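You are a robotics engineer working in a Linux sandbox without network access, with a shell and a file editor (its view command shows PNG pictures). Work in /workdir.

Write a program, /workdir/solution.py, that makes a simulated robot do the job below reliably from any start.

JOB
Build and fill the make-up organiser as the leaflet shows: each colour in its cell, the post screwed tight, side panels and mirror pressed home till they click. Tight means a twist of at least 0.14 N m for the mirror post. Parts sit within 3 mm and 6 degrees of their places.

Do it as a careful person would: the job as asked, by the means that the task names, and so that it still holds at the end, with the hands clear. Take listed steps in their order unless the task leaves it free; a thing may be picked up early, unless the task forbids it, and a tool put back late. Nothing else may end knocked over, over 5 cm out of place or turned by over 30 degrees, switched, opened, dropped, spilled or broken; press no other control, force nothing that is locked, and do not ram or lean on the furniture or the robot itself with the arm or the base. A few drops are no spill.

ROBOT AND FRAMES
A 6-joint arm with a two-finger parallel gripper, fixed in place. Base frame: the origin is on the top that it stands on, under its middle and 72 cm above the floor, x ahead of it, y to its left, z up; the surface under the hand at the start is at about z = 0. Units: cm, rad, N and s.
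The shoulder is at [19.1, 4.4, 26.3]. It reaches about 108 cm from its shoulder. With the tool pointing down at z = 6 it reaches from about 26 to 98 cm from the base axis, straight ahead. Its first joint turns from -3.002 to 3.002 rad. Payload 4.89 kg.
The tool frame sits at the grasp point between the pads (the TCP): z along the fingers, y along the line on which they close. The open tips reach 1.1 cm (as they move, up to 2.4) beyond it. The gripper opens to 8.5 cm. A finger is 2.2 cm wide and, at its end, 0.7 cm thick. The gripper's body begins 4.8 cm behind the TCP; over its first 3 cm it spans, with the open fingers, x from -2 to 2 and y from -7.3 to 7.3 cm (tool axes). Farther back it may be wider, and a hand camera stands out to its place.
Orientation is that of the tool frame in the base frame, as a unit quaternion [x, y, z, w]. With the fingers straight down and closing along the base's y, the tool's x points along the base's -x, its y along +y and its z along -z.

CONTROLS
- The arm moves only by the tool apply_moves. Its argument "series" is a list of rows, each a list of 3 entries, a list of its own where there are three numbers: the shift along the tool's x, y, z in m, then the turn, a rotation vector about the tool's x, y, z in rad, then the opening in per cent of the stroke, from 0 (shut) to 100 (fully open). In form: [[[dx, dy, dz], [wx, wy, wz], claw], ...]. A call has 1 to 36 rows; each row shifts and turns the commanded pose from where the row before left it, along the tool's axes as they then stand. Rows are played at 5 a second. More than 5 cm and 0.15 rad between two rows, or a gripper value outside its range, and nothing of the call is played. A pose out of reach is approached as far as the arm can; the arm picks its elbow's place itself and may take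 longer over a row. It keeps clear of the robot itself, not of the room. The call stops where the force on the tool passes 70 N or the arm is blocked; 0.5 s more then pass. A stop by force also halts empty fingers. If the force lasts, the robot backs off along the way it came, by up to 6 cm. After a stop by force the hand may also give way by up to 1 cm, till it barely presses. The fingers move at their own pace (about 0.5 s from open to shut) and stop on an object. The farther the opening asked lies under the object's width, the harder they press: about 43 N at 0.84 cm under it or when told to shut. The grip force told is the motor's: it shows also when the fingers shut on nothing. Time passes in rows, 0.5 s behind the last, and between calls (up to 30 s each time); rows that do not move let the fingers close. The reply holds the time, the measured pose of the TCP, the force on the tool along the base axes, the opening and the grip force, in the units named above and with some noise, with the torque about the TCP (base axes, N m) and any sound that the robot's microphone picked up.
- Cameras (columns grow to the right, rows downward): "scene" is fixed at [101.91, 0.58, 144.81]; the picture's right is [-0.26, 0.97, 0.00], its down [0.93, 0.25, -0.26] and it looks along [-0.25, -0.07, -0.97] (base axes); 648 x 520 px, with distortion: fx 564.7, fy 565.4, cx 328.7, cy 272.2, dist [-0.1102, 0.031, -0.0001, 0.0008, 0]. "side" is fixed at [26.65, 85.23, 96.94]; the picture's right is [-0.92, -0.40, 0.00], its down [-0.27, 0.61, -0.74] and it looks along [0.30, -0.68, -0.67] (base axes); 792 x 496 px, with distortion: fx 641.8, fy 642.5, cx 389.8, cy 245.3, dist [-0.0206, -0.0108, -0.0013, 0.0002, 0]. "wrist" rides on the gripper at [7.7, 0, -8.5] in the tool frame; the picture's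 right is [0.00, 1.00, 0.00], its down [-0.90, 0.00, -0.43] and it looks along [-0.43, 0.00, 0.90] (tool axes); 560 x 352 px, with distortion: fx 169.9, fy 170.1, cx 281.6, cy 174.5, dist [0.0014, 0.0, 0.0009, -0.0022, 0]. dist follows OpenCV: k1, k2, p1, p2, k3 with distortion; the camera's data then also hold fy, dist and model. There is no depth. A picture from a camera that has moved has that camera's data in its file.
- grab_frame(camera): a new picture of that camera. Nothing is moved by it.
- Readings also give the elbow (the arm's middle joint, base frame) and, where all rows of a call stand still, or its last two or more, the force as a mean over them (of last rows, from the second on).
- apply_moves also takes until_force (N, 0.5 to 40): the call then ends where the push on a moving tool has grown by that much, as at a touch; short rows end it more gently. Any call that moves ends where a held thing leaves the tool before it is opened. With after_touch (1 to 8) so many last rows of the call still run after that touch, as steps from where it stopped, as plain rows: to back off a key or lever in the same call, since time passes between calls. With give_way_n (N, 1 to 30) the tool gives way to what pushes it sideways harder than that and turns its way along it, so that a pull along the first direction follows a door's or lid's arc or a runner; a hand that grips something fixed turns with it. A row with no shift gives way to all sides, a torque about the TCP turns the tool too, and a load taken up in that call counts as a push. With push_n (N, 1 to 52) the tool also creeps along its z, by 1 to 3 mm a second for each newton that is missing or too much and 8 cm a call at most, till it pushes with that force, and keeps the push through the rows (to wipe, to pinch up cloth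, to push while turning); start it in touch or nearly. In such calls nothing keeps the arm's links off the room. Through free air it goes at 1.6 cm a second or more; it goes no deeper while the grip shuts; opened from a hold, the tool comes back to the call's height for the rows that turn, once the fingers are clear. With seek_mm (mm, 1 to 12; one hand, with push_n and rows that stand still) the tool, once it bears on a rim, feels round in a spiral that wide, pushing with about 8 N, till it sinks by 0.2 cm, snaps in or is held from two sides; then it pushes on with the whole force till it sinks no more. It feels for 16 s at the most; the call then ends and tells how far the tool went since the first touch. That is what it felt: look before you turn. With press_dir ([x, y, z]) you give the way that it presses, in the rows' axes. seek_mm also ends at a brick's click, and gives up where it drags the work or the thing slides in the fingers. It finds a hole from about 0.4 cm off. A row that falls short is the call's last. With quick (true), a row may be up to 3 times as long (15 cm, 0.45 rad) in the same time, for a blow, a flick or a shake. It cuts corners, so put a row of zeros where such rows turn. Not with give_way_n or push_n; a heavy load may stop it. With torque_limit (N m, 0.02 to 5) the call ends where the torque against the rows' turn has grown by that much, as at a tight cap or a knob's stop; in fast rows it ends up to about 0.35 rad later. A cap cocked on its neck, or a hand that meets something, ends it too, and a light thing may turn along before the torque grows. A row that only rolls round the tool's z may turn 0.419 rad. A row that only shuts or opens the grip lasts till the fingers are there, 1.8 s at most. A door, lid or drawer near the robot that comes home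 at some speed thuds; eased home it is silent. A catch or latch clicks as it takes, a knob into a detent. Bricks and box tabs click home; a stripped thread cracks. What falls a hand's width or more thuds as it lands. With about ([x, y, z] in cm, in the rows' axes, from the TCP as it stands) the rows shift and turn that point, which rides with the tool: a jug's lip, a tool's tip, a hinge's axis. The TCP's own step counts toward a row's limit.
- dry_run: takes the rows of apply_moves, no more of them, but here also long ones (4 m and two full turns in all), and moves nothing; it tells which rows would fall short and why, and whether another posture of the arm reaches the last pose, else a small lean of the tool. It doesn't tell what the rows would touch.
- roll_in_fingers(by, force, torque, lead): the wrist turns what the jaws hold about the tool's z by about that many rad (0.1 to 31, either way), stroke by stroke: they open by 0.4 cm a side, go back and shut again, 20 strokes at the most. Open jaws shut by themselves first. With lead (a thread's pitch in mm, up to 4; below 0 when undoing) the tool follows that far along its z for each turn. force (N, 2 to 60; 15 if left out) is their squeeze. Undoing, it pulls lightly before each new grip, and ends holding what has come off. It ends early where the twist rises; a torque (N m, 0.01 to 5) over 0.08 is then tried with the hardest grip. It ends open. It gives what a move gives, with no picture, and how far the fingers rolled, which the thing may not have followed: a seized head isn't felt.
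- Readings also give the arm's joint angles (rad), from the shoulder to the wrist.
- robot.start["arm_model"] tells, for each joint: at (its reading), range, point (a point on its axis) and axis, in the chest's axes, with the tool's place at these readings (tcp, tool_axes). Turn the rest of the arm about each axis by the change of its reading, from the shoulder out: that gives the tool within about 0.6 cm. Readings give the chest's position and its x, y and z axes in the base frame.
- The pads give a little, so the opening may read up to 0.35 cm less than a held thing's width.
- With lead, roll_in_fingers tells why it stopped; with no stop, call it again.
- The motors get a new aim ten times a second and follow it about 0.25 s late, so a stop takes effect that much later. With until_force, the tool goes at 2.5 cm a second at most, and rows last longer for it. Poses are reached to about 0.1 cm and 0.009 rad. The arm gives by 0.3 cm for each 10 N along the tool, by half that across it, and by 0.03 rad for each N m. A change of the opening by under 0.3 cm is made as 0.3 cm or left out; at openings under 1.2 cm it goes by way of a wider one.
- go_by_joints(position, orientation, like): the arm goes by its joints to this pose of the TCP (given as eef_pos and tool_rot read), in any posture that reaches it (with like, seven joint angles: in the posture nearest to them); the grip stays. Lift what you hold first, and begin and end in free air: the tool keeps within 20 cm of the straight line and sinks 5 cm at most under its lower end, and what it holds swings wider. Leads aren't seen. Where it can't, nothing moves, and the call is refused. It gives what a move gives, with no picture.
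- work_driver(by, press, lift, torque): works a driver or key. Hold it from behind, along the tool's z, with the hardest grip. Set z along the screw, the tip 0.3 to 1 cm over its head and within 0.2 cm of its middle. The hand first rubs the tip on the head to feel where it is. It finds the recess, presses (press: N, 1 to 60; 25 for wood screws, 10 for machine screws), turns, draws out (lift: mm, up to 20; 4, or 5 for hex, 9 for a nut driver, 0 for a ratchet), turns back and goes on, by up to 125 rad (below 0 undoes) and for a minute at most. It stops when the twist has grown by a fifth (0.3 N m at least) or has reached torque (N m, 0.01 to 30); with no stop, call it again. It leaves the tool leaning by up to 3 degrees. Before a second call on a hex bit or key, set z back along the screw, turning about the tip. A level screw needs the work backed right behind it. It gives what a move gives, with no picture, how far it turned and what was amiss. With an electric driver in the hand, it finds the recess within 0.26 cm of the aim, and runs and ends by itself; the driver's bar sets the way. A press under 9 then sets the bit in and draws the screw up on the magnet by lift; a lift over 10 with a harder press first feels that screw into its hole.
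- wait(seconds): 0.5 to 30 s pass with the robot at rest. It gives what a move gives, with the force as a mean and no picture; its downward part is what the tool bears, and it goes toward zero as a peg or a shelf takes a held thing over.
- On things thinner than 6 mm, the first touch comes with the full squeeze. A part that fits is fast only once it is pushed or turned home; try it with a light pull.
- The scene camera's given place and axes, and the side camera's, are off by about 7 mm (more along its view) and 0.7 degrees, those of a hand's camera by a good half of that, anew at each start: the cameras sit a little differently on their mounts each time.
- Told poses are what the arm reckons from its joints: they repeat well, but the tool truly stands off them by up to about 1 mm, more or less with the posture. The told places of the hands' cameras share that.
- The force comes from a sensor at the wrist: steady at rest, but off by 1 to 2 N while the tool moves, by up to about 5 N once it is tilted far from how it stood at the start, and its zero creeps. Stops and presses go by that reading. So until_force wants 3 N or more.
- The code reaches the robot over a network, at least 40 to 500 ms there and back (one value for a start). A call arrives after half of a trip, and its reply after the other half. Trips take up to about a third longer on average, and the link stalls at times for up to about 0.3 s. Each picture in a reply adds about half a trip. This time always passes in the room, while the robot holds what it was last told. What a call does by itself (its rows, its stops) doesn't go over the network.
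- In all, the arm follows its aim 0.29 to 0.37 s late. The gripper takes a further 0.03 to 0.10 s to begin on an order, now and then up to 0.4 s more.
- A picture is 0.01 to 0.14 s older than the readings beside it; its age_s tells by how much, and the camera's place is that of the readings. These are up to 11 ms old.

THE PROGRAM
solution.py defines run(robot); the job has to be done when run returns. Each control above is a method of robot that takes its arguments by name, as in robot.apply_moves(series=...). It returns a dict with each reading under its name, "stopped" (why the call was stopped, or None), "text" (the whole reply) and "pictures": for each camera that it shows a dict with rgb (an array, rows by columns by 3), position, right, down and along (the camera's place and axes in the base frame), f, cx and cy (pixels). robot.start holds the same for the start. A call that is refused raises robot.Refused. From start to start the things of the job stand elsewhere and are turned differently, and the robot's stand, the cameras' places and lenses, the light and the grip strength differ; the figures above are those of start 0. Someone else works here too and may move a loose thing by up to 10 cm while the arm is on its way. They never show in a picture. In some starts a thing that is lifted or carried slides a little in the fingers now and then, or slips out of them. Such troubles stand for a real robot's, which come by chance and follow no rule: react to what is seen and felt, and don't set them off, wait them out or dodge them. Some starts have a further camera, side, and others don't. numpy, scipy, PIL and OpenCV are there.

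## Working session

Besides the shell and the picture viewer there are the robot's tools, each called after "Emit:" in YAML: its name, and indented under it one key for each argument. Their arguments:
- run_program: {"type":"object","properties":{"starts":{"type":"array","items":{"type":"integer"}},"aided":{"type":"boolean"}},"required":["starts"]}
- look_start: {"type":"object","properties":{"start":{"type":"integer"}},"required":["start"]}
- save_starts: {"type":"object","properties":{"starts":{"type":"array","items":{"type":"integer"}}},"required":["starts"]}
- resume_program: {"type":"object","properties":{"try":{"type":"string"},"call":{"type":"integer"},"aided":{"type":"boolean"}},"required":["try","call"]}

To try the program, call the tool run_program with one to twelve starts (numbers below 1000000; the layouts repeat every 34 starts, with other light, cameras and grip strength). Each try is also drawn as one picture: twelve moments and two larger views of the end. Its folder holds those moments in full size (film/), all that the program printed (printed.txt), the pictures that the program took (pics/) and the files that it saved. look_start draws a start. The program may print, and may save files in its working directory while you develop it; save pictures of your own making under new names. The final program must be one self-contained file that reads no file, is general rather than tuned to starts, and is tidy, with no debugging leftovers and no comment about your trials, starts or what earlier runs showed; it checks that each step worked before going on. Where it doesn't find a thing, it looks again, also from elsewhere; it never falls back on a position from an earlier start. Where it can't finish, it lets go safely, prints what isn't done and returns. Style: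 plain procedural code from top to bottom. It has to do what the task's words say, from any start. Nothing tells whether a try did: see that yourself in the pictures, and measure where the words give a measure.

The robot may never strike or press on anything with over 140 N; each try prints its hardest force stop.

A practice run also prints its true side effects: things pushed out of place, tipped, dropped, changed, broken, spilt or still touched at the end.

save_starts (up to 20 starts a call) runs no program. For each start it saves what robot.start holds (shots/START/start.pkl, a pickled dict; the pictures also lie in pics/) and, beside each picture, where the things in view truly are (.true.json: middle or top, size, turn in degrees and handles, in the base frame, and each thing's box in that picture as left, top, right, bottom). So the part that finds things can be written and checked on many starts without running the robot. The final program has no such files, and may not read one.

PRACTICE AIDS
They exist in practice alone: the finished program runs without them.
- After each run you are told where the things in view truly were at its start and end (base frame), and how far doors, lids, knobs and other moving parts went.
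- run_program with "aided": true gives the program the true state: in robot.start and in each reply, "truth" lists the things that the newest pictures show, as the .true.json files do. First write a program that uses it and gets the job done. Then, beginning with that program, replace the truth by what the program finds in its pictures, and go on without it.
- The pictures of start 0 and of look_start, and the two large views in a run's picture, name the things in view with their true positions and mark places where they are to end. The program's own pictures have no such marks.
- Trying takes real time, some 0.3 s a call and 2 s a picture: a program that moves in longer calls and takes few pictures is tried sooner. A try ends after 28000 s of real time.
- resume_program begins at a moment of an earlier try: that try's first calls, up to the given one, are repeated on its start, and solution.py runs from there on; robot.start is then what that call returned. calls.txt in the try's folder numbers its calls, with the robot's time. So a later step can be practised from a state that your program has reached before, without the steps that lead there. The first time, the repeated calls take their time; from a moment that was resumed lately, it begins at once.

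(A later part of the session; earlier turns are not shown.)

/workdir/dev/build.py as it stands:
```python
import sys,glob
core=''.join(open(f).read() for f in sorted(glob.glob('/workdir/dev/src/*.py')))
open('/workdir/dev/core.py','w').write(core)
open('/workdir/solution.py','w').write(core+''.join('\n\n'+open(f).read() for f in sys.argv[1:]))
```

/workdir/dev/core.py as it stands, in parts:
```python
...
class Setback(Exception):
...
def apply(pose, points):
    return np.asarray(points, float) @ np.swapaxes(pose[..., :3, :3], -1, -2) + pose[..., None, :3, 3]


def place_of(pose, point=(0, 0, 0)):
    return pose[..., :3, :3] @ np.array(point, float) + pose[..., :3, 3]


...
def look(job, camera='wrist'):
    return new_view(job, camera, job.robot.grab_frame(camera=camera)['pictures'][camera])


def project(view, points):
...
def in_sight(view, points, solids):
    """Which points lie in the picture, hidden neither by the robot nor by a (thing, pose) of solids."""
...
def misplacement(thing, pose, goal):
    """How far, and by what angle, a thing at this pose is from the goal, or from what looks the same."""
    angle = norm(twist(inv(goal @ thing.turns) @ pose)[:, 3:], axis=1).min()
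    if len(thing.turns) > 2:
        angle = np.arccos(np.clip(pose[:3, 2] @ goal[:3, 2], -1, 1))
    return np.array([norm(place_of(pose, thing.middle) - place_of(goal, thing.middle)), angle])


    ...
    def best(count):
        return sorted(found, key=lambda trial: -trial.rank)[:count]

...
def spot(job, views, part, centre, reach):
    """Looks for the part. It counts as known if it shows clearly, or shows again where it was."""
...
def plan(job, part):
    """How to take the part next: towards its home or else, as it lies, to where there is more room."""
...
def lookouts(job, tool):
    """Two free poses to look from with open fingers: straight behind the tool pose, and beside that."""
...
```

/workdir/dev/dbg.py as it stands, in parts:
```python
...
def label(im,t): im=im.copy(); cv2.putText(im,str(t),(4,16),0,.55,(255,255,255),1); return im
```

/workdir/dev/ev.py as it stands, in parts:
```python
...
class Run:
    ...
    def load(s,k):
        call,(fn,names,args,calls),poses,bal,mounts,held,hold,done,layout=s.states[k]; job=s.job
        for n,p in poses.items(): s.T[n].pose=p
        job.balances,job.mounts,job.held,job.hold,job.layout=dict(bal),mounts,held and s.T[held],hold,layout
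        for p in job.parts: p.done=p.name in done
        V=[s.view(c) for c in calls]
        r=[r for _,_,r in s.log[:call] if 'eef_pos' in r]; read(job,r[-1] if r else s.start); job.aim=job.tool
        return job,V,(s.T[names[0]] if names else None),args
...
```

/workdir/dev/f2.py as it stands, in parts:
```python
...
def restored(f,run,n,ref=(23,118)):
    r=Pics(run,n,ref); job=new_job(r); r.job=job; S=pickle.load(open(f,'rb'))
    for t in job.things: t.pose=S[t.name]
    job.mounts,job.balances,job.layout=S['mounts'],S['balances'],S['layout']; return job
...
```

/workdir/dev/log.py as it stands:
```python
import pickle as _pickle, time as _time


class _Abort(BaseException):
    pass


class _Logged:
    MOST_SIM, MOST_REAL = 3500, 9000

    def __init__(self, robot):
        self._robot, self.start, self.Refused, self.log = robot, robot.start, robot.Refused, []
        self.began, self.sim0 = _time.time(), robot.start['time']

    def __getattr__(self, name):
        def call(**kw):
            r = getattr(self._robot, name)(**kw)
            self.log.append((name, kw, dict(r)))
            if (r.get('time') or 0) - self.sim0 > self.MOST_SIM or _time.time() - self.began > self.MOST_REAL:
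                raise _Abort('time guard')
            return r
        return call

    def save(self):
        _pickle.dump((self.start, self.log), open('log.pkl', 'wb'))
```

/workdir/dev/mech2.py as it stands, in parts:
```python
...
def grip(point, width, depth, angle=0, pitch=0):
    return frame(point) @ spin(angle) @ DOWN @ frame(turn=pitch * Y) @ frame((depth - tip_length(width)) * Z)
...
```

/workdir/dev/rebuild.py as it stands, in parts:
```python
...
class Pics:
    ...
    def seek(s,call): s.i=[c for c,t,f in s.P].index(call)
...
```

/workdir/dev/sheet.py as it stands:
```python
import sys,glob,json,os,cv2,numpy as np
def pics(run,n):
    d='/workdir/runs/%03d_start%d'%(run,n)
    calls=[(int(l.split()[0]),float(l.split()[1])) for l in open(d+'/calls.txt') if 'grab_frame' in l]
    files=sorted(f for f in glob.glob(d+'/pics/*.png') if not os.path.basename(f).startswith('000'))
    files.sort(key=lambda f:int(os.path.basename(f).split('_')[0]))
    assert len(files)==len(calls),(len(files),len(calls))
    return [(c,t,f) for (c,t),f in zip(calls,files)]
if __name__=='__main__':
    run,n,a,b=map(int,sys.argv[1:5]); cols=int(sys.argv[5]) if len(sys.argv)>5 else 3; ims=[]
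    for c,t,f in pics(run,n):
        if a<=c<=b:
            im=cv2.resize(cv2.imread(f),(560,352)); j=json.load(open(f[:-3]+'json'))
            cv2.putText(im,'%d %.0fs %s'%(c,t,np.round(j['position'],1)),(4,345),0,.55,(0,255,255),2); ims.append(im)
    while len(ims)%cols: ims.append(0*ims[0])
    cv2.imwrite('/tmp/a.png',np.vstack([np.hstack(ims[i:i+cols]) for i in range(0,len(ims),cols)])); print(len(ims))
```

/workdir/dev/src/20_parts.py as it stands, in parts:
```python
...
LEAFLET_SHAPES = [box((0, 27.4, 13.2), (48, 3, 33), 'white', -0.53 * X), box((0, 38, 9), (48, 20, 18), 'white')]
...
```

```bash
cd /workdir/dev; cat > g6.py <<'E'
from f2 import *
job=restored('/tmp/j135.pkl',25,135); r=job.robot
part=[p for p in job.parts if p.name=='orange bottle'][0]; wrong=part.pose; true=pickle.load(open('/tmp/true135.pkl','rb'))
print([ (c,f[-14:]) for c,t,f in r.P[:16]])
for c,reach in ((261,6),(272,8),(276,6),(286,8),(290,6)):
    r.seek(c); views=[look(job),look(job)]; part.pose=wrong
    spot(job,views,part,place_of(part.pose,part.middle),reach)
    print(c,place_of(part.pose,part.middle).round(2), part.pose[:3,2].round(2),round(part.merit,2),misplacement(part,part.pose,true))
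    t=time.time(); ch=plan(job,part)
    if ch: 
        g=ch.pose@ch.hand; print('  grip',ch.grip.width,ch.final,g[:3,3].round(1),g[:3,2].round(2),g[:3,1].round(2),'goal',ch.goal[:3,3],ch.goal[:3,2],time.time()-t)
        try: print('  look',[p[:3,3] for p in lookouts(job,g)])
        except Setback as e: print(e)
    else: print('  no plan')
E
python g6.py
```

```text
[(1, '/001_scene.png'), (3, '/004_wrist.png'), (6, '/008_wrist.png'), (8, '/010_wrist.png'), (10, '/013_wrist.png'), (12, '/015_scene.png'), (14, '/018_wrist.png'), (16, '/020_wrist.png'), (17, '/021_scene.png'), (19, '/023_wrist.png'), (21, '/026_wrist.png'), (22, '/027_scene.png'), (24, '/030_wrist.png'), (26, '/033_wrist.png'), (28, '/036_wrist.png'), (30, '/038_wrist.png')]
261 [101.18 -22.57   1.09] [ 0.57  0.64 -0.52] 0.59 [0.054 0.005]
  grip 3.06 False [ 99.9 -23.3   3.5] [ 0.2  -0.18 -0.96] [ 0.82 -0.51  0.27] goal [60.195 -0.715  1.494] [ 0.709  0.705 -0.001] 0.9738788604736328
  look [array([ 98.715, -22.176,   9.274]), array([ 93.819, -19.108,   7.655])]
272 [101.2  -22.57   1.  ] [ 0.57  0.64 -0.53] 0.59 [0.036 0.006]
  grip 3.06 False [ 99.9 -23.7   3.4] [ 0.27  0.08 -0.96] [ 0.8  -0.57  0.17] goal [65.095 -0.73   1.488] [-0.705  0.709  0.001] 2.9637339115142822
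  look [array([ 98.284, -24.188,   9.192]), array([ 93.467, -20.764,   8.153])]
276 [101.19 -22.57   1.1 ] [ 0.57  0.63 -0.53] 0.58 [0.061 0.006]
  grip 3.06 False [ 99.9 -23.2   3.5] [ 0.22 -0.2  -0.95] [ 0.82 -0.5   0.3 ] goal [60.195 -0.715  1.494] [ 0.709  0.705 -0.001] 1.0543920993804932
  look [array([ 98.602, -21.998,   9.233]), array([ 93.7  , -19.027,   7.461])]
286 [101.2  -22.56   1.02] [ 0.57  0.64 -0.52] 0.59 [0.022 0.003]
  grip 3.06 False [100.  -23.2   3.4] [ 0.22 -0.2  -0.96] [ 0.82 -0.5   0.29] goal [65.095 -0.73   1.488] [-0.705  0.709  0.001] 1.0223639011383057
  look [array([ 98.655, -22.064,   9.171]), array([ 93.734, -19.091,   7.455])]
290 [101.16 -22.57   1.15] [ 0.57  0.63 -0.53] 0.57 [0.117 0.007]
  grip 3.06 False [ 99.8 -23.7   3.6] [ 0.26  0.08 -0.96] [ 0.8  -0.58  0.17] goal [62.642 -1.737  1.491] [ 0.003  1.    -0.   ] 2.1187827587127686
  look [array([ 98.267, -24.173,   9.35 ]), array([ 93.48 , -20.701,   8.338])]
```

```bash
cd /workdir/dev; python - <<'E'
from sheet import *
for n in (130,131,135):
    P=pics(25,n); print(n,len(P),[(c,int(t),*np.round(json.load(open(f[:-3]+'json'))['position']).astype(int).tolist()) for c,t,f in P[12:70]])
E
grep -n -B12 -A6 "does not sit" ../runs/024_start122/trace.txt | cut -c1-220 | head -60
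```

```text
130 122 [(24, 97, 75, -31, 19), (27, 100, 70, -34, 19), (34, 118, 62, -12, 18), (41, 131, 62, -12, 20), (43, 133, 66, -8, 20), (45, 139, 90, -31, 19), (47, 141, 94, -36, 19), (54, 163, 75, -12, 19), (62, 178, 75, -12, 20), (64, 180, 80, -16, 20), (66, 184, 87, -27, 19), (68, 186, 83, -23, 19), (76, 208, 70, -12, 19), (83, 221, 70, -12, 19), (90, 234, 70, -12, 19), (97, 246, 70, -12, 19), (104, 259, 70, -12, 19), (110, 271, 70, -12, 19), (116, 282, 70, -12, 19), (124, 296, 70, -12, 19), (132, 311, 70, -12, 20), (134, 313, 74, -16, 20), (137, 322, 64, -17, 19), (139, 326, 61, -11, 18), (141, 333, 67, -18, 20), (143, 338, 61, -21, 19), (145, 347, 33, 6, 21), (148, 351, 38, 2, 21), (155, 373, 56, -17, 18), (172, 400, 37, 2, 21), (174, 403, 41, -2, 21), (182, 424, 52, -12, 18), (197, 449, 40, 11, 20), (199, 451, 43, 6, 18), (205, 470, 51, -1, 20), (208, 473, 52, -1, 19), (215, 485, 52, -1, 22), (217, 487, 56, 3, 22), (219, 493, 35, 38, 17), (221, 496, 39, 33, 19), (235, 539, 81, -25, 14), (237, 542, 86, -21, 14), (244, 570, 76, 7, 6), (246, 572, 76, 7, 5), (253, 585, 76, 7, 5), (266, 616, 70, 1, 21), (268, 618, 74, -3, 21), (271, 631, 55, -14, 19), (273, 636, 49, -11, 18), (275, 644, 56, -18, 29), (277, 649, 46, -23, 27), (279, 663, 61, -7, 20), (281, 667, 55, -4, 19), (283, 680, 81, -26, 22), (286, 684, 86, -22, 22), (292, 701, 63, -16, 23), (294, 703, 63, -16, 22), (302, 718, 63, -16, 23)]
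131 135 [(24, 76, 75, -31, 19), (26, 78, 71, -36, 19), (33, 91, 77, -43, 19), (35, 96, 72, -46, 18), (37, 101, 75, -32, 19), (39, 102, 71, -36, 19), (46, 117, 62, -13, 18), (53, 128, 62, -12, 20), (55, 130, 66, -8, 20), (57, 134, 87, -33, 19), (59, 136, 92, -37, 19), (66, 152, 73, -15, 19), (74, 165, 73, -15, 20), (76, 166, 77, -19, 20), (78, 169, 86, -27, 19), (80, 171, 81, -23, 19), (88, 190, 70, -13, 19), (95, 201, 70, -13, 19), (101, 211, 70, -13, 19), (108, 221, 70, -13, 19), (114, 231, 70, -13, 19), (120, 240, 70, -13, 19), (127, 251, 70, -13, 19), (133, 261, 70, -13, 19), (140, 272, 70, -13, 19), (154, 290, 70, -13, 20), (156, 292, 74, -17, 20), (159, 300, 65, -18, 19), (161, 304, 61, -12, 18), (163, 313, 73, -18, 21), (165, 314, 69, -14, 21), (173, 332, 70, -13, 19), (181, 344, 70, -13, 20), (183, 346, 74, -17, 20), (185, 350, 57, 5, 21), (187, 351, 52, 9, 21), (194, 366, 67, -6, 18), (205, 382, 53, 8, 21), (207, 383, 49, 12, 21), (214, 400, 63, -2, 18), (220, 409, 63, -2, 18), (226, 417, 63, -2, 18), (232, 425, 63, -2, 18), (244, 443, 66, 22, 15), (246, 444, 60, 22, 16), (253, 462, 54, -4, 20), (255, 463, 54, -4, 19), (262, 473, 54, -4, 22), (264, 475, 58, 0, 22), (266, 479, 34, 28, 18), (268, 481, 35, 22, 19), (274, 499, 73, 4, 14), (276, 501, 73, 4, 13), (282, 510, 73, 4, 13), (288, 520, 73, 4, 13), (293, 529, 73, 4, 13), (299, 538, 73, 4, 13), (306, 549, 73, 4, 13)]
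135 105 [(24, 82, 97, -26, 19), (26, 87, 92, -18, 16), (28, 94, 75, -31, 19), (30, 95, 71, -35, 19), (37, 112, 62, -12, 18), (45, 126, 62, -12, 20), (47, 127, 66, -8, 20), (49, 132, 90, -30, 19), (51, 134, 94, -35, 19), (58, 156, 75, -13, 19), (66, 169, 75, -12, 20), (68, 171, 80, -17, 20), (70, 174, 86, -27, 19), (72, 176, 82, -23, 19), (79, 196, 73, -10, 19), (92, 215, 73, -10, 20), (94, 216, 77, -14, 20), (96, 220, 56, 5, 21), (98, 222, 52, 9, 21), (105, 241, 67, -6, 18), (115, 257, 53, 8, 21), (117, 258, 49, 12, 21), (126, 278, 48, 0, 19), (128, 283, 46, 5, 18), (130, 295, 55, -14, 10), (132, 296, 59, -10, 10), (146, 334, 61, 12, 20), (148, 336, 57, 7, 20), (155, 352, 63, -1, 18), (165, 368, 64, 25, 15), (167, 370, 58, 26, 16), (173, 388, 54, -4, 20), (175, 390, 54, -4, 19), (182, 401, 54, -4, 22), (184, 402, 58, 1, 22), (186, 408, 29, 28, 19), (188, 409, 30, 22, 19), (195, 430, 73, 4, 14), (197, 432, 73, 4, 13), (209, 458, 70, 1, 21), (211, 460, 74, -3, 21), (214, 472, 59, -10, 19), (216, 476, 56, -4, 18), (218, 487, 81, -24, 22), (220, 489, 86, -20, 22), (226, 504, 65, -15, 23), (228, 506, 65, -15, 22), (236, 519, 65, -15, 23), (238, 521, 70, -12, 23), (240, 525, 87, -29, 22), (242, 527, 81, -30, 22), (248, 547, 64, -12, 23), (250, 549, 64, -12, 22), (257, 561, 64, -12, 23), (259, 563, 70, -10, 23), (261, 567, 93, -23, 22), (263, 569, 97, -27, 22), (272, 587, 98, -26, 19)]
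32-  55   129  base True [ 0.01  0.03 -0.01]
33-  55   129  find long divider 0.47 [0. 0.] [-8.08 -1.85  1.4 ]  5s
34-  55   129 == long divider done
35-  55   129  plan 0.37 final 15 15 [1.69 0.   1.43] 0s
36-  59   141  find left short divider 0.52 [0.03 0.  ] [-38.43   0.33   0.89]  4s
37-  59   141  plan 0.35 final 15 15 [1.69 0.   1.43] 0s
38-  61   151  feel 6 short 0.10 miss [0.01 0.   0.11] F [ 0.9 -0.7  0.1] 
39-  62   153  took True 0.4 25.6
40-  67   163  base True [ 0.02 -0.04 -0.  ]
41-  72   172  feel 8 short 1.60 miss [0.06 0.09 0.18] F [ 0.2 -1.3  4. ] 
42-  80   180  base True [ 0.02  0.02 -0.  ]
43-  80   180  find left short divider 0.41 [1.65 0.17] [-9.95 -2.56  3.01] up 0.99 6s
44:  80   180 !! check it does not sit in its place
45-  85   194  base True [-0.03  0.01  0.01]
46-  85   194  find left short divider 0.45 [0.19 0.  ] [-9.97 -2.37  3.  ] up 0.99 5s
47-  85   194  plan 0.05 final 9 0 [1.9 0.  1.4] 0s
48-  89   205  base True [ 0.03 -0.01  0.  ]
49-  89   205  find left short divider 0.35 [0.07 0.  ] [-9.96 -2.31  3.  ] up 0.99 5s
50-  89   205  plan 0.03 final 9 0 [1.9 0.  1.4] 0s
```

```bash
cd /workdir/dev; python - <<'E'
from sheet import *
ims=[]
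for n,cs in ((130,(54,76,83,124,132,137)),(131,(66,88,95,140,154,173))):
    for c,t,f in pics(25,n):
        if c in cs:
            im=cv2.resize(cv2.imread(f)[70:270,180:380],None,fx=3,fy=3,interpolation=cv2.INTER_CUBIC); cv2.putText(im,'%d/%d'%(n,c),(4,590),0,.8,(0,255,255),2); ims.append(im)
cv2.imwrite('/tmp/a.png',np.vstack([np.hstack(ims[i:i+3]) for i in range(0,len(ims),3)]))
E
```

```text
(no output)
```

View /tmp/a.png

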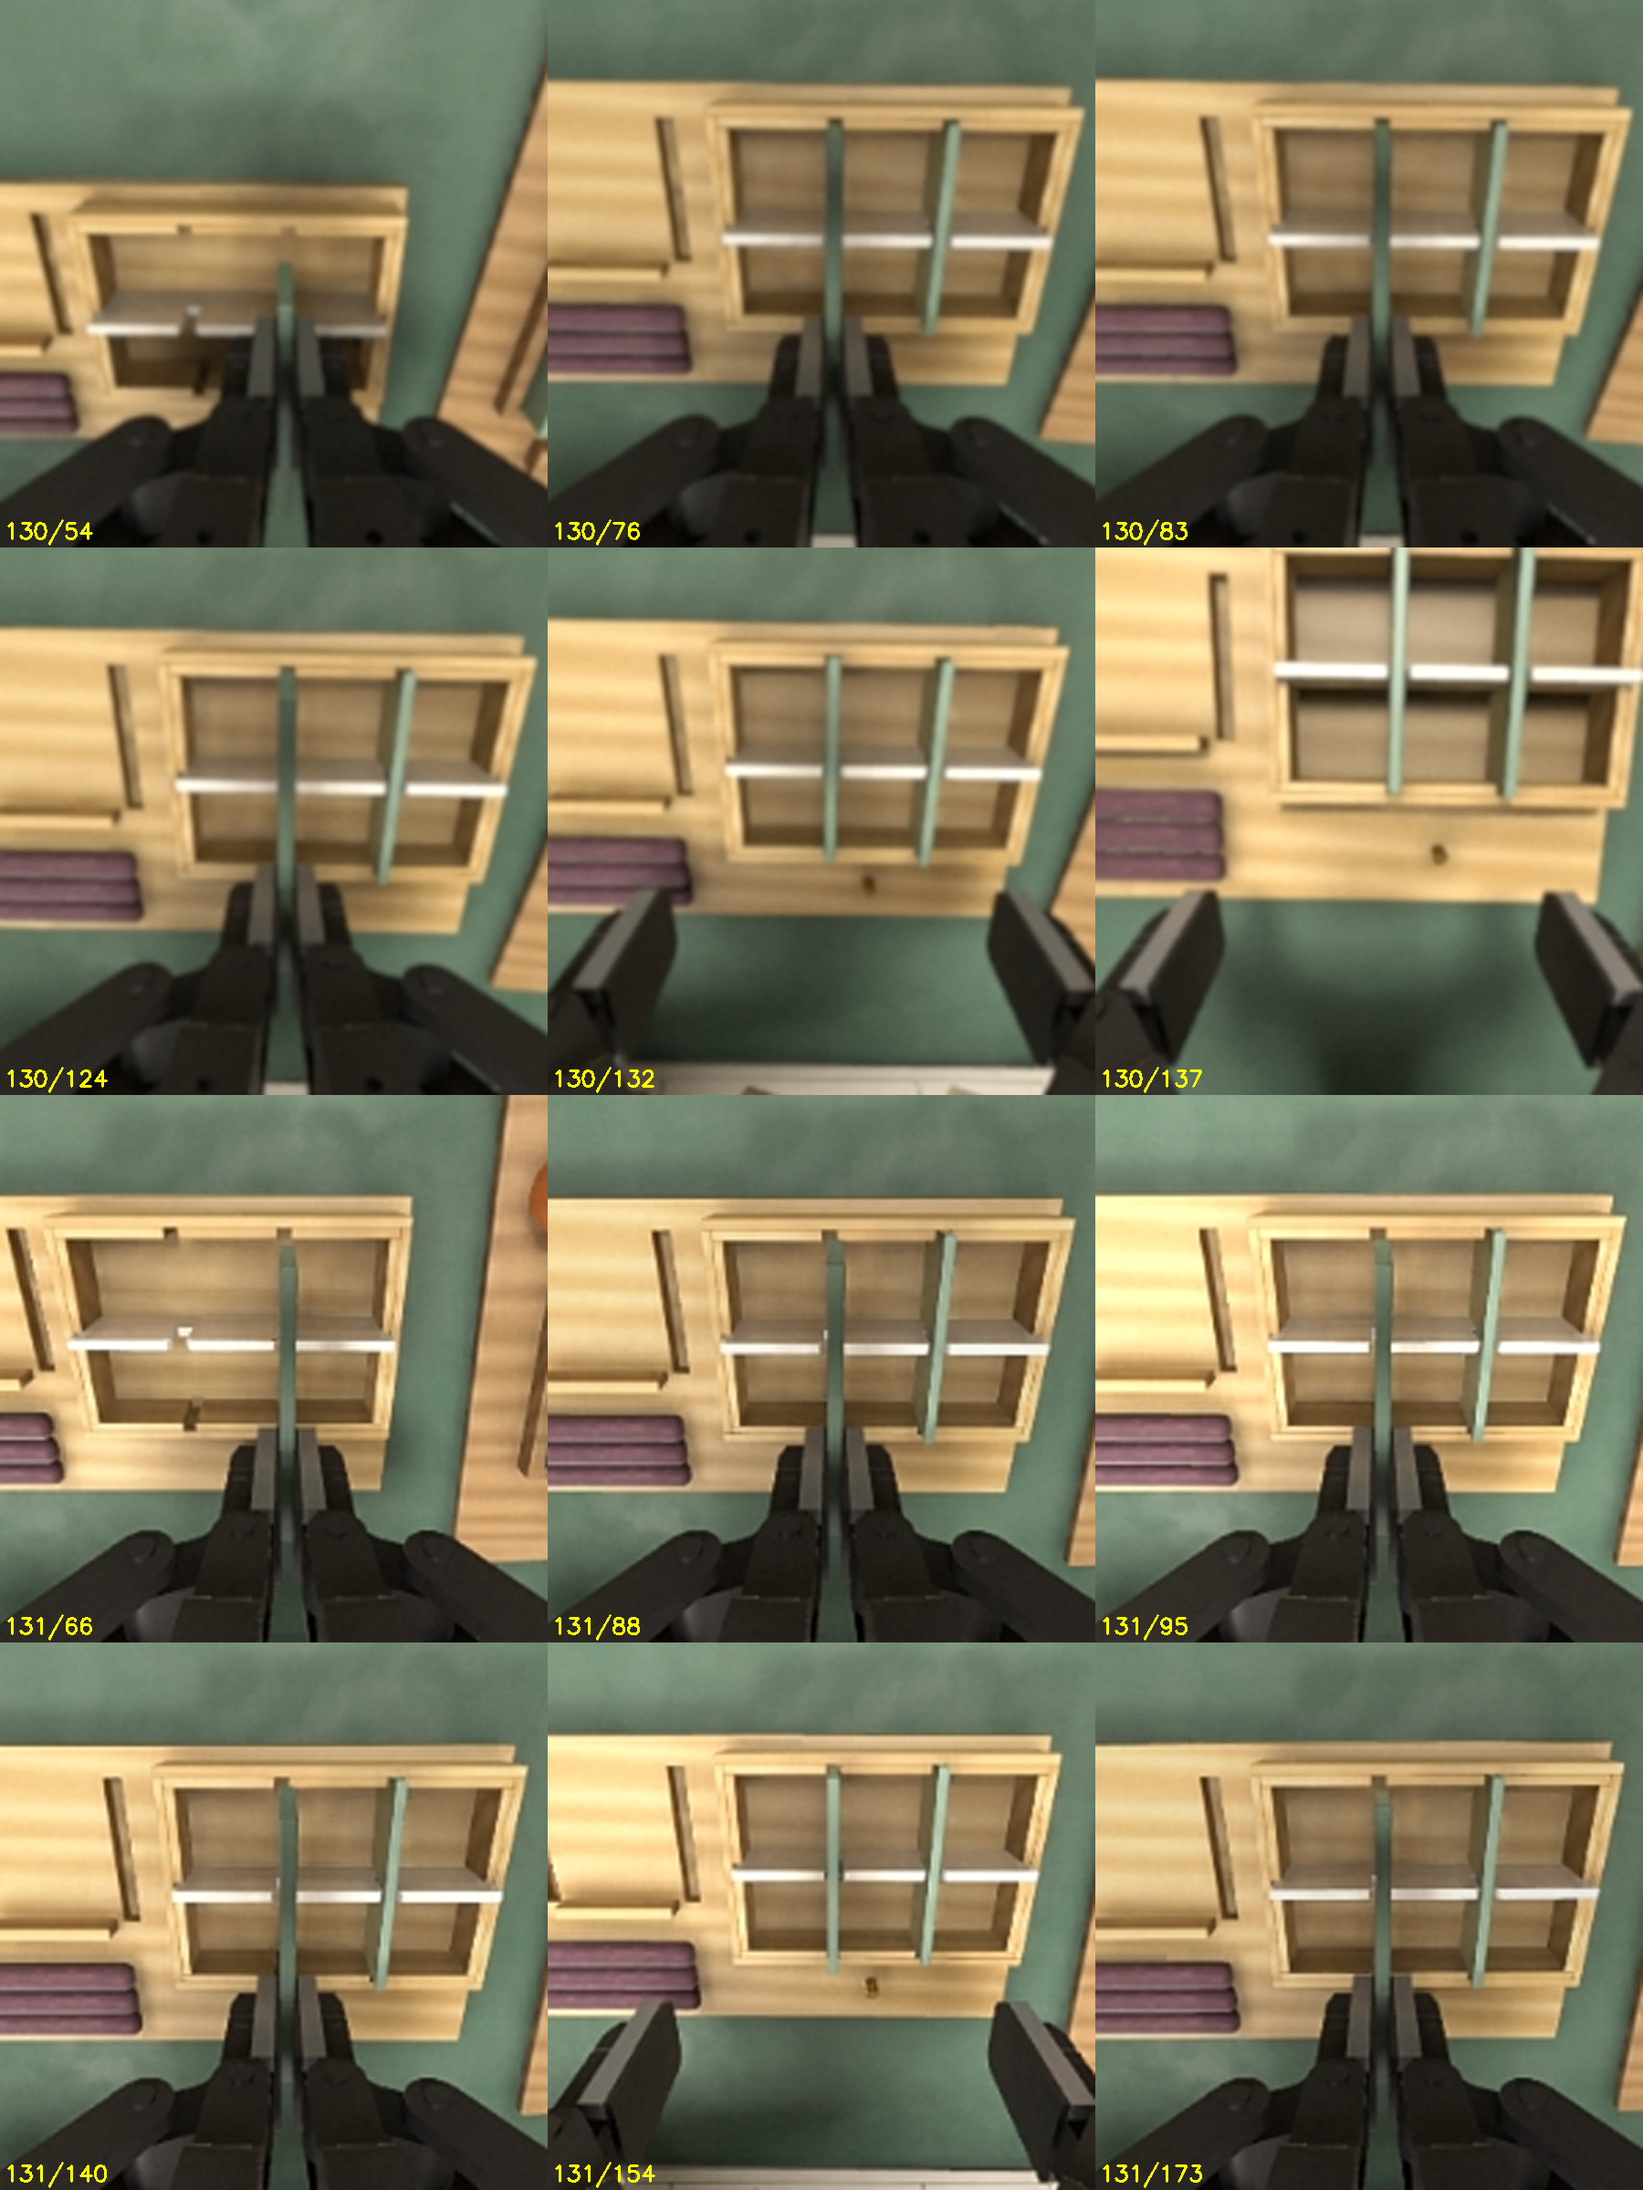

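```bash
cd /workdir/dev; cp -r src src_v22; python build.py log.py trace.py; cat > g7.py <<'E'
from f2 import *
ims=[]
for f in sorted(glob.glob('/tmp/j2[05]_*.pkl')):
    run,n=map(int,f[6:-4].split('_')); job=restored(f,run,n); r=job.robot; best=None
    # the leaflet's face, unwarped from the wrist picture that shows its plan largest
    face=job.layout@LEAFLET_SHAPES[0].pose
    u,w=np.meshgrid(np.linspace(2,25,400),np.linspace(2,-17,330)); pts=apply(face,np.stack([u,0*u-1.5,w],-1))
    for i,(c,t,p) in enumerate(r.P[:12]):
        if 'wrist' not in p: continue
        r.i=i; v=look(job); s=in_sight(v,pts[::20,::20].reshape(-1,3),[]).mean(); px=project(v,pts)
        area=s**3*abs(np.cross(px[165,201]-px[165,200],px[166,200]-px[165,200]))
        if best is None or area>best[0]: best=area,cv2.remap(v.soft,px.astype(np.float32),None,cv2.INTER_CUBIC)
    ims.append(label(np.clip(best[1]*1.2,0,255).astype(np.uint8),n))
cv2.imwrite('/tmp/a.png',np.vstack([np.hstack(ims[i:i+4]) for i in range(0,16,4)])[...,::-1])
E
python g7.py 2>&1 | tail -3
```

```text
/workdir/dev/g7.py:11: DeprecationWarning: Arrays of 2-dimensional vectors are deprecated. Use arrays of 3-dimensional vectors instead. (deprecated in NumPy 2.0)
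  area=s**3*abs(np.cross(px[165,201]-px[165,200],px[166,200]-px[165,200]))
```

Emit:
run_program:
  starts: [135,132,139]
  aided: false

```text
start 135: the program ran to its end; ended at 960 s after 430 calls; force stops 0; side effects: none; picture: runs/026_start135/film.png
truly, at the start (base frame, cm): organiser base middle [60.1, -13.4, 1.8], turned 135.0 degrees; long divider middle [76.0, -40.6, 2.4], turned 135.0 degrees; short divider middle [87.3, -41.3, 2.4], turned -135.0 degrees; short divider middle [75.3, -29.3, 2.4], turned -135.0 degrees; nail varnish bottle middle [90.9, -25.8, 4.4], turned 135.0 degrees; nail varnish bottle middle [83.4, -37.5, 4.4], turned 135.0 degrees; nail varnish bottle middle [101.1, -22.6, 1.2], turned -110.0 degrees; nail varnish bottle middle [79.2, -33.2, 4.4], turned 135.0 degrees; nail varnish bottle middle [95.2, -37.6, 4.4], turned 10.0 degrees; nail varnish bottle middle [75.9, -20.6, 3.7], turned 126.0 degrees; top panel middle [54.6, 16.3, 1.7], turned -103.0 degrees; little drawer middle [38.6, 23.4, 2.8], turned -80.0 degrees; ring dish middle [39.1, 11.1, 2.2], turned 135.0 degrees; brush cup middle [32.2, 14.5, 4.5], turned 135.0 degrees; side panel middle [46.7, 3.5, 3.8], turned 135.0 degrees; side panel middle [43.1, 7.1, 3.8], turned 135.0 degrees
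truly, at the end (base frame, cm): organiser base middle [60.0, -13.5, 1.8], turned 135.0 degrees; long divider middle [67.1, -17.9, 2.9], turned 135.0 degrees; short divider middle [68.5, -19.3, 2.9], turned -135.0 degrees; short divider middle [65.8, -16.6, 2.9], turned -136.0 degrees; nail varnish bottle middle [68.5, -22.0, 4.9], turned 123.0 degrees; nail varnish bottle middle [65.8, -19.3, 4.9], turned 145.0 degrees; nail varnish bottle middle [63.0, -16.6, 4.9], turned -148.0 degrees; nail varnish bottle middle [71.1, -19.4, 4.9], turned 149.0 degrees; nail varnish bottle middle [68.5, -16.5, 4.9], turned 11.0 degrees; nail varnish bottle middle [65.8, -14.0, 4.9], turned 111.0 degrees; top panel middle [59.5, -9.3, 6.1], turned -46.0 degrees; little drawer middle [60.2, -8.6, 3.3], turned 134.0 degrees; ring dish middle [59.4, -9.3, 7.5], turned 113.0 degrees; brush cup middle [53.8, -3.5, 5.0], turned 123.0 degrees; side panel middle [61.7, -11.5, 3.5], turned 135.0 degrees; side panel middle [57.2, -7.0, 3.5], turned 135.0 degrees
The organiser is built and filled.
calls 430 cpu 155

start 132: the program ran to its end; ended at 1032 s after 506 calls; force stops 0; side effects: none; picture: runs/026_start132/film.png
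truly, at the start (base frame, cm): organiser base middle [60.1, -13.4, 1.8], turned 135.0 degrees; long divider middle [76.2, -40.5, 2.4], turned 133.0 degrees; short divider middle [87.5, -41.5, 2.4], turned -137.0 degrees; short divider middle [75.8, -29.2, 2.4], turned -137.0 degrees; nail varnish bottle middle [91.5, -26.1, 4.4], turned 133.0 degrees; nail varnish bottle middle [83.7, -37.5, 4.4], turned 133.0 degrees; nail varnish bottle middle [100.9, -33.1, 4.4], turned -74.0 degrees; nail varnish bottle middle [86.9, -31.3, 4.4], turned -29.0 degrees; nail varnish bottle middle [85.4, -24.9, 4.4], turned 104.0 degrees; nail varnish bottle middle [82.3, -19.7, 4.4], turned -179.0 degrees; top panel middle [51.3, 12.4, 2.4], turned 135.0 degrees; little drawer middle [45.4, 25.7, 2.6], turned -8.0 degrees; ring dish middle [39.1, 11.1, 2.2], turned 135.0 degrees; brush cup middle [27.8, 23.4, 2.4], turned -132.0 degrees; side panel middle [46.7, 3.5, 3.8], turned 135.0 degrees; side panel middle [43.1, 7.1, 3.8], turned 135.0 degrees
truly, at the end (base frame, cm): organiser base middle [60.1, -13.4, 1.8], turned 135.0 degrees; long divider middle [67.2, -17.8, 2.9], turned 135.0 degrees; short divider middle [68.5, -19.1, 2.9], turned -135.0 degrees; short divider middle [65.8, -16.4, 2.9], turned -135.0 degrees; nail varnish bottle middle [68.5, -21.9, 4.9], turned 122.0 degrees; nail varnish bottle middle [65.9, -19.3, 4.9], turned 118.0 degrees; nail varnish bottle middle [63.0, -16.5, 4.9], turned -95.0 degrees; nail varnish bottle middle [71.2, -19.2, 4.9], turned -26.0 degrees; nail varnish bottle middle [68.5, -16.4, 4.9], turned 110.0 degrees; nail varnish bottle middle [65.9, -13.7, 4.9], turned -179.0 degrees; top panel middle [59.6, -9.2, 6.1], turned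 135.0 degrees; little drawer middle [60.2, -8.5, 3.3], turned 135.0 degrees; ring dish middle [59.6, -9.1, 7.5], turned 112.0 degrees; brush cup middle [53.9, -3.5, 5.0], turned -169.0 degrees; side panel middle [61.8, -11.5, 3.5], turned 135.0 degrees; side panel middle [57.3, -6.9, 3.5], turned 135.0 degrees
long divider: it slipped out of the fingers
left side panel: it does not go in
The organiser is built and filled.
calls 506 cpu 139

start 139: the program ran to its end; ended at 1000 s after 417 calls; force stops 0; side effects: none; picture: runs/026_start139/film.png
truly, at the start (base frame, cm): organiser base middle [60.1, -13.4, 1.8], turned 135.0 degrees; long divider middle [75.7, -40.6, 2.4], turned 136.0 degrees; short divider middle [87.0, -41.2, 2.4], turned -134.0 degrees; short divider middle [74.8, -29.3, 2.4], turned -134.0 degrees; nail varnish bottle middle [90.3, -25.5, 4.4], turned 136.0 degrees; nail varnish bottle middle [83.1, -37.3, 4.4], turned 136.0 degrees; nail varnish bottle middle [93.5, -36.0, 4.4], turned 26.0 degrees; nail varnish bottle middle [88.8, -33.1, 4.4], turned 11.0 degrees; nail varnish bottle middle [98.0, -28.8, 4.4], turned 31.0 degrees; nail varnish bottle middle [81.7, -19.6, 4.4], turned -89.0 degrees; top panel middle [51.3, 16.2, 2.1], turned 11.0 degrees; little drawer middle [39.4, 26.3, 2.7], turned 109.0 degrees; ring dish middle [39.0, 10.6, 2.2], turned 135.0 degrees; brush cup middle [27.2, 21.7, 2.4], turned 44.0 degrees; side panel middle [46.6, 3.0, 3.8], turned 135.0 degrees; side panel middle [43.1, 6.6, 3.8], turned 135.0 degrees
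truly, at the end (base frame, cm): organiser base middle [60.1, -13.4, 1.8], turned 135.0 degrees; long divider middle [67.2, -17.9, 2.9], turned 135.0 degrees; short divider middle [68.5, -19.2, 2.9], turned -135.0 degrees; short divider middle [65.8, -16.5, 2.9], turned -135.0 degrees; nail varnish bottle middle [68.5, -21.7, 4.9], turned 124.0 degrees; nail varnish bottle middle [65.8, -19.1, 4.9], turned 144.0 degrees; nail varnish bottle middle [63.1, -16.4, 4.9], turned 23.0 degrees; nail varnish bottle middle [71.2, -19.1, 4.9], turned 21.0 degrees; nail varnish bottle middle [68.6, -16.3, 4.9], turned 32.0 degrees; nail varnish bottle middle [65.7, -13.9, 4.9], turned -86.0 degrees; top panel middle [59.6, -9.2, 6.1], turned -45.0 degrees; little drawer middle [60.2, -8.5, 3.3], turned 135.0 degrees; ring dish middle [59.6, -9.1, 7.5], turned 80.0 degrees; brush cup middle [53.8, -3.5, 5.0], turned 33.0 degrees; side panel middle [61.8, -11.4, 3.5], turned 135.0 degrees; side panel middle [57.3, -6.9, 3.5], turned 135.0 degrees
The organiser is built and filled.
calls 417 cpu 134
```

View /tmp/a.png

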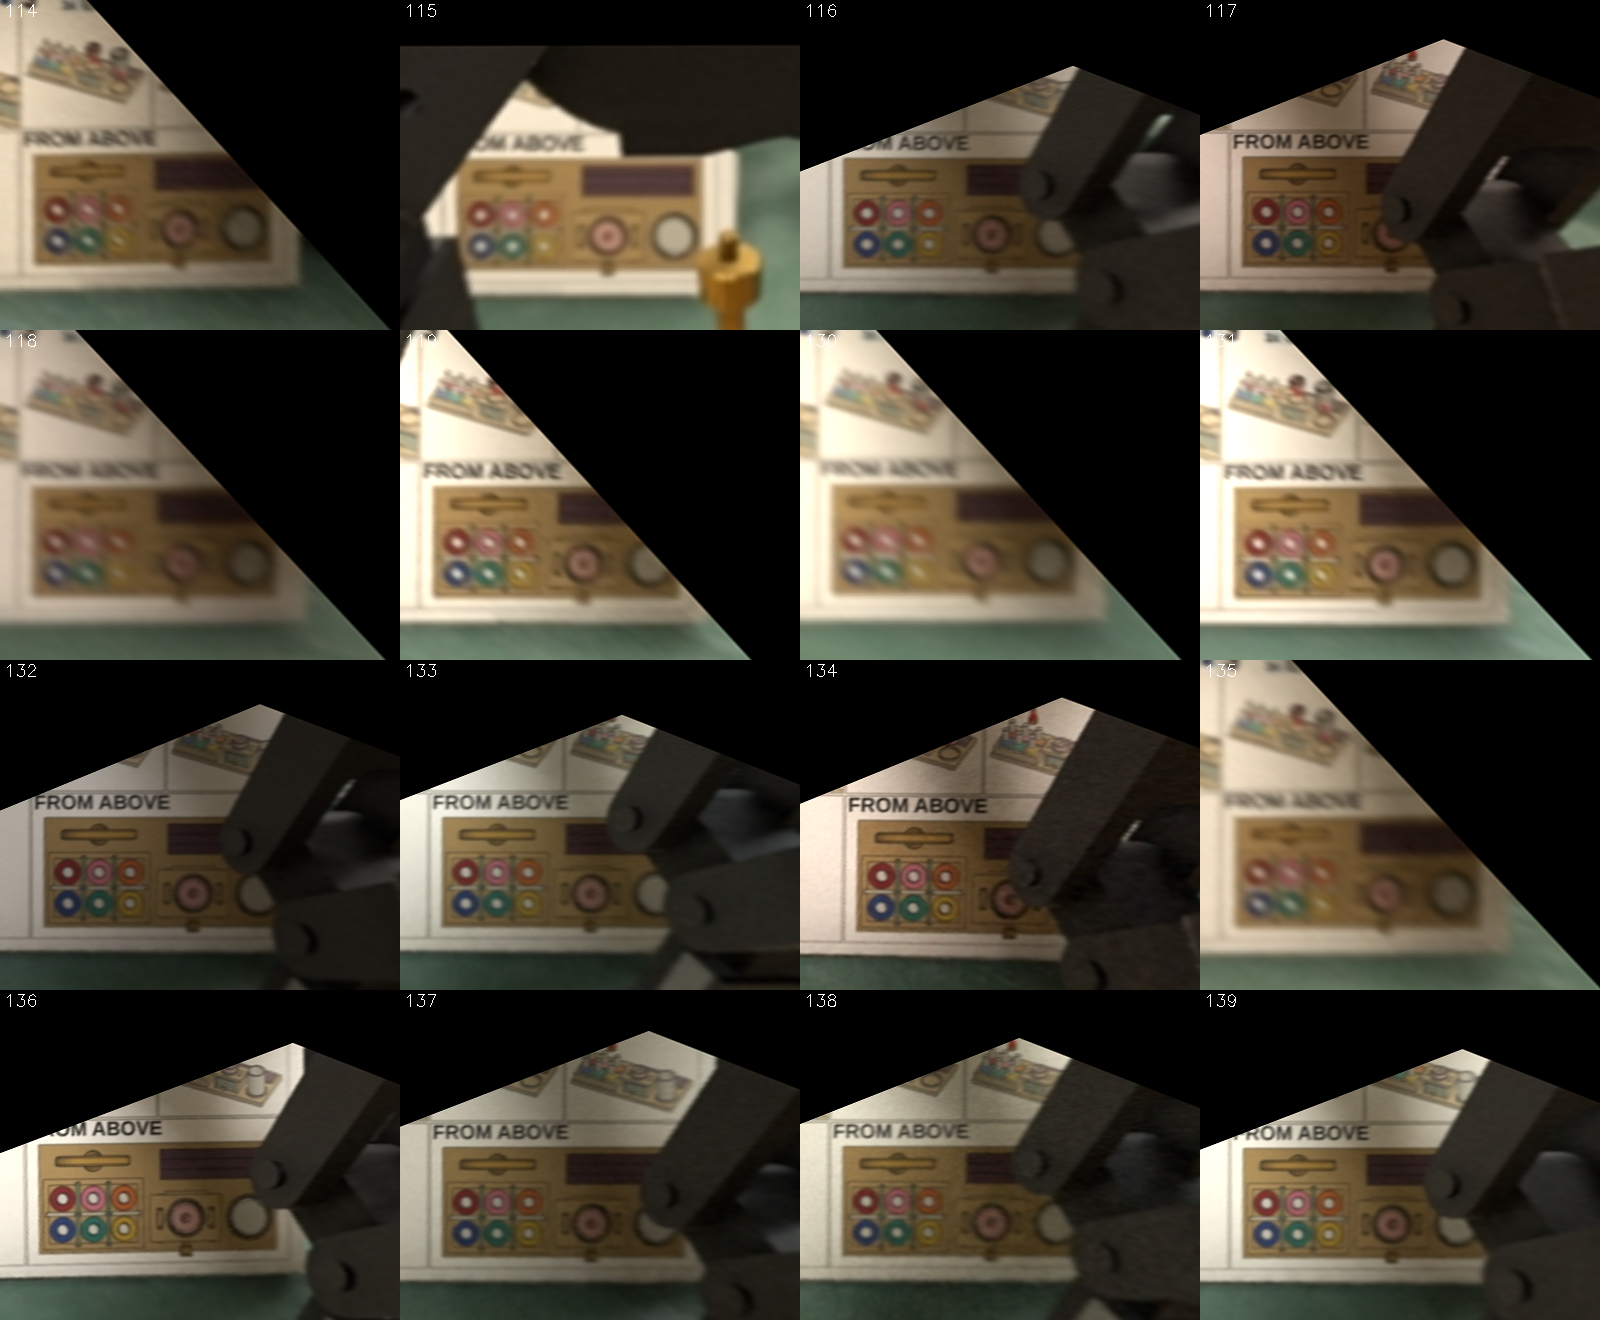

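```bash
cd /workdir/dev; cat > lastpics.py <<'E'
import sys,cv2,glob,os,numpy as np
run=int(sys.argv[1]); ims=[]
for d in sorted(glob.glob('/workdir/runs/%03d_start*'%run)):
    fs=sorted(glob.glob(d+'/pics/*wrist.png'),key=lambda f:int(os.path.basename(f).split('_')[0]))
    for f in fs[-2:]:
        im=cv2.resize(cv2.imread(f)[20:230,130:430],None,fx=1.6,fy=1.6,interpolation=cv2.INTER_CUBIC); cv2.putText(im,d.split('start')[1],(4,325),0,.8,(0,255,255),2); ims.append(im)
while len(ims)%4: ims.append(0*ims[0])
cv2.imwrite('/tmp/b.png',np.vstack([np.hstack(ims[i:i+4]) for i in range(0,len(ims),4)]))
E
python lastpics.py 26; for n in 132 139; do echo ---- $n; grep -n -A32 "yellow bottle done" ../runs/026_start$n/trace.txt | cut -c1-150; done; echo; grep -A26 "pink bottle done" ../runs/026_start135/trace.txt | cut -c1-150
```

```text
---- 132
182: 402   737 == yellow bottle done
183- 402   737  plan 0.62 final 45 45 [0.85 0.   4.95] 0s
184- 407   744  find brush cup 0.55 [0.16 0.01] [52.58 -3.14  2.47] up 0.00 0s
185- 409   750  took False 8.48 0.0
186- 409   750 == brush cup on
187- 409   750  plan 0.64 final 45 45 [0.85 0.   4.95] 0s
188- 413   758  find brush cup 0.66 [0.05 0.  ] [45.35 -3.54  2.46] up 0.00 0s
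189- 415   764  plan 0.62 final 45 45 [-0.85  0.    4.95] 0s
190- 418   771  feel 6 short 0.14 miss [-0.04  0.02  0.16] F [0.2 0.3 0.5] 
191- 419   772  took True 4.72 33.3
192- 425   783  find base 0.15  [ 0. -0. -0.]  1s
193- 425   783  base False [ 0. -0.  0.]
194- 429   794  base True [ 0. -0. -0.]
195- 432   805  feel 8 short 0.21 miss [ 0.09 -0.02  0.21] F [-0.5 -0.1  4.3] 
196- 439   811  base True [ 0.03 -0.04 -0.01]
197- 439   811 == brush cup done
198- 439   811  plan 0.00 final 0 0 [0.  0.  0.8] 1s
199- 443   817  find ring dish 0.73 [0.01 0.  ] [32.18 -2.49  0.89]  1s
200- 443   817  plan 0.00 final 0 0 [0.  0.  0.8] 1s
201- 445   824  feel 6 short 0.07 miss [0.05 0.07 0.07] F [0.  0.  0.2] 
202- 446   825  took True 3.96 32.9
203- 451   835  base True [-0.05  0.02  0.01]
204- 453   840  feel 8 short 0.16 miss [0.06 0.07 0.16] F [-0.3  0.6  2.9] 
205- 460   846  base True [ 0.02 -0.02  0.  ]
206- 460   846 == ring dish done
207- 460   846  plan 0.00 final 0 0 [0.  0.  7.7] 0s
208- 464   850  base True [0.04 0.01 0.01]
209- 464   850  find mirror post 0.57 [0.04 0.  ] [21.98  7.46  0.87]  1s
210- 464   850  plan 0.00 final 0 0 [0.  0.  7.7] 0s
211- 466   857  feel 6 short 0.08 miss [0.12 0.11 0.08] F [ 0.2 -0.2  0.3] 
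212- 467   858  took True 2.6 32.8
213- 473   868  base True [-0.04  0.02 -0.01]
214- 476   874  feel 8 short 0.52 miss [-0.   -0.01  0.15] F [-3.9  2.   4.3] 
---- 139
144: 315   671 == yellow bottle done
145- 315   671  plan 0.63 final 45 45 [0.85 0.   4.95] 0s
146- 320   679  find brush cup 0.60 [0.02 0.01] [51.72 -1.69  2.38] up 0.00 0s
147- 322   687  took False 8.51 0.1
148- 322   687 == brush cup on
149- 322   687  plan 0.64 final 45 45 [0.85 0.   4.95] 0s
150- 326   695  find brush cup 0.60 [0.07 0.  ] [44.59 -1.58  2.39] up -0.00 0s
151- 328   702  plan 0.62 final 45 45 [-0.85  0.    4.95] 0s
152- 331   710  feel 6 short 0.14 miss [-0.06  0.07  0.12] F [0.2 1.4 0.5] 
153- 332   711  took True 4.74 41.4
154- 338   724  find base 0.24 [0.48 0.  ] [0. 0. 0.]  1s
155- 338   724  base False [-0.  0. -0.]
156- 342   735  base True [0.03 0.01 0.  ]
157- 345   747  feel 8 short 0.28 miss [ 0.05 -0.1   0.28] F [ 0.  -3.   6.4] 
158- 352   755  base True [-0.09 -0.01 -0.01]
159- 352   755 == brush cup done
160- 352   755  plan 0.00 final 0 0 [0.  0.  0.8] 1s
161- 356   762  find ring dish 0.62 [0.04 0.  ] [31.92 -2.06  0.84]  1s
162- 356   762  plan 0.00 final 0 0 [0.  0.  0.8] 1s
163- 358   770  feel 6 short 0.14 miss [0.01 0.09 0.14] F [0.3 0.5 0. ] 
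164- 359   772  took True 3.9 41.3
165- 364   782  base True [ 0.05 -0.02  0.01]
166- 366   787  feel 8 short 0.15 miss [-0.05  0.09  0.15] F [ 1.  -0.5  0.6] 
167- 373   795  base True [0.01 0.   0.01]
168- 373   795 == ring dish done
169- 373   795  plan 0.00 final 0 0 [0.  0.  7.7] 0s
170- 377   800  base True [ 0.05 -0.02  0.01]
171- 377   800  find mirror post 0.55 [0.04 0.  ] [21.61  7.95  0.84]  4s
172- 377   800  plan 0.00 final 0 0 [0.  0.  7.7] 0s
173- 379   812  feel 6 short 0.06 miss [-0.05  0.02  0.06] F [ 1.1  0.6 -0.2] 
174- 380   813  took True 2.59 41.7
175- 385   823  base True [-0.04  0.03 -0.  ]
176- 388   830  feel 8 short 0.55 miss [-0.05 -0.03  0.15] F [-3.  -3.7  3.7] 

 238   483 == pink bottle done
 238   483  plan 0.58 STAGE 15 45 [-0.49  0.    2.39] 3s
 242   492  find orange bottle 0.48 [0.11 0.  ] [-35.46 -19.78   3.01] up -0.53 3s
 242   492  plan 0.58 STAGE 15 45 [-0.49  0.    2.39] 3s
 244   504  feel 6 short 0.02 miss [-0.01  0.01  0.02] F [-0.4  0.   0.4] 
 245   505  took True 3.07 36.3
 250   520  feel 4 short 0.96 miss [0.   0.07 0.15] F [0.  0.3 3.4] 
 253   524 == orange bottle on
 253   524  plan 0.46 final 30 60 [-0.95  0.    5.15] 0s
 257   531  base True [0.03 0.05 0.01]
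 257   531  find orange bottle 0.41 [0.41 0.  ] [ -3.53 -12.15   1.66] up -0.00 5s
 257   531  plan 0.48 final 30 60 [-0.52  0.    5.7 ] 1s
 259   542  feel 6 short 0.02 miss [-0.02  0.02  0.01] F [-0.4  0.4  0.1] 
 260   543  took True 1.47 35.3
 265   553  base True [-0.15  0.02  0.  ]
 267   560  feel 8 short 0.30 miss [0.04 0.15 0.3 ] F [-0.8 -0.5  5.6] 
 275   568  base True [0.04 0.03 0.04]
 275   568 == orange bottle done
 275   568  plan 0.00 final 0 0 [0.  0.  4.6] 1s
 279   575  find blue bottle 0.67 [0.14 0.  ] [-27.48   0.51   0.85]  1s
 279   575  plan 0.00 final 0 0 [0.  0.  4.6] 1s
 281   582  feel 6 short 0.09 miss [-0.01 -0.04  0.09] F [-0.3  0.7 -0.1] 
 282   583  took True 1.54 36.2
 287   591  base True [ 0.05 -0.07 -0.06]
 289   598  feel 8 short 0.13 miss [ 0.02 -0.08  0.13] F [ 0.3  0.2 -0.5] 
 296   606  base True [-0.    0.01  0.01]
 296   606 == blue bottle done
```

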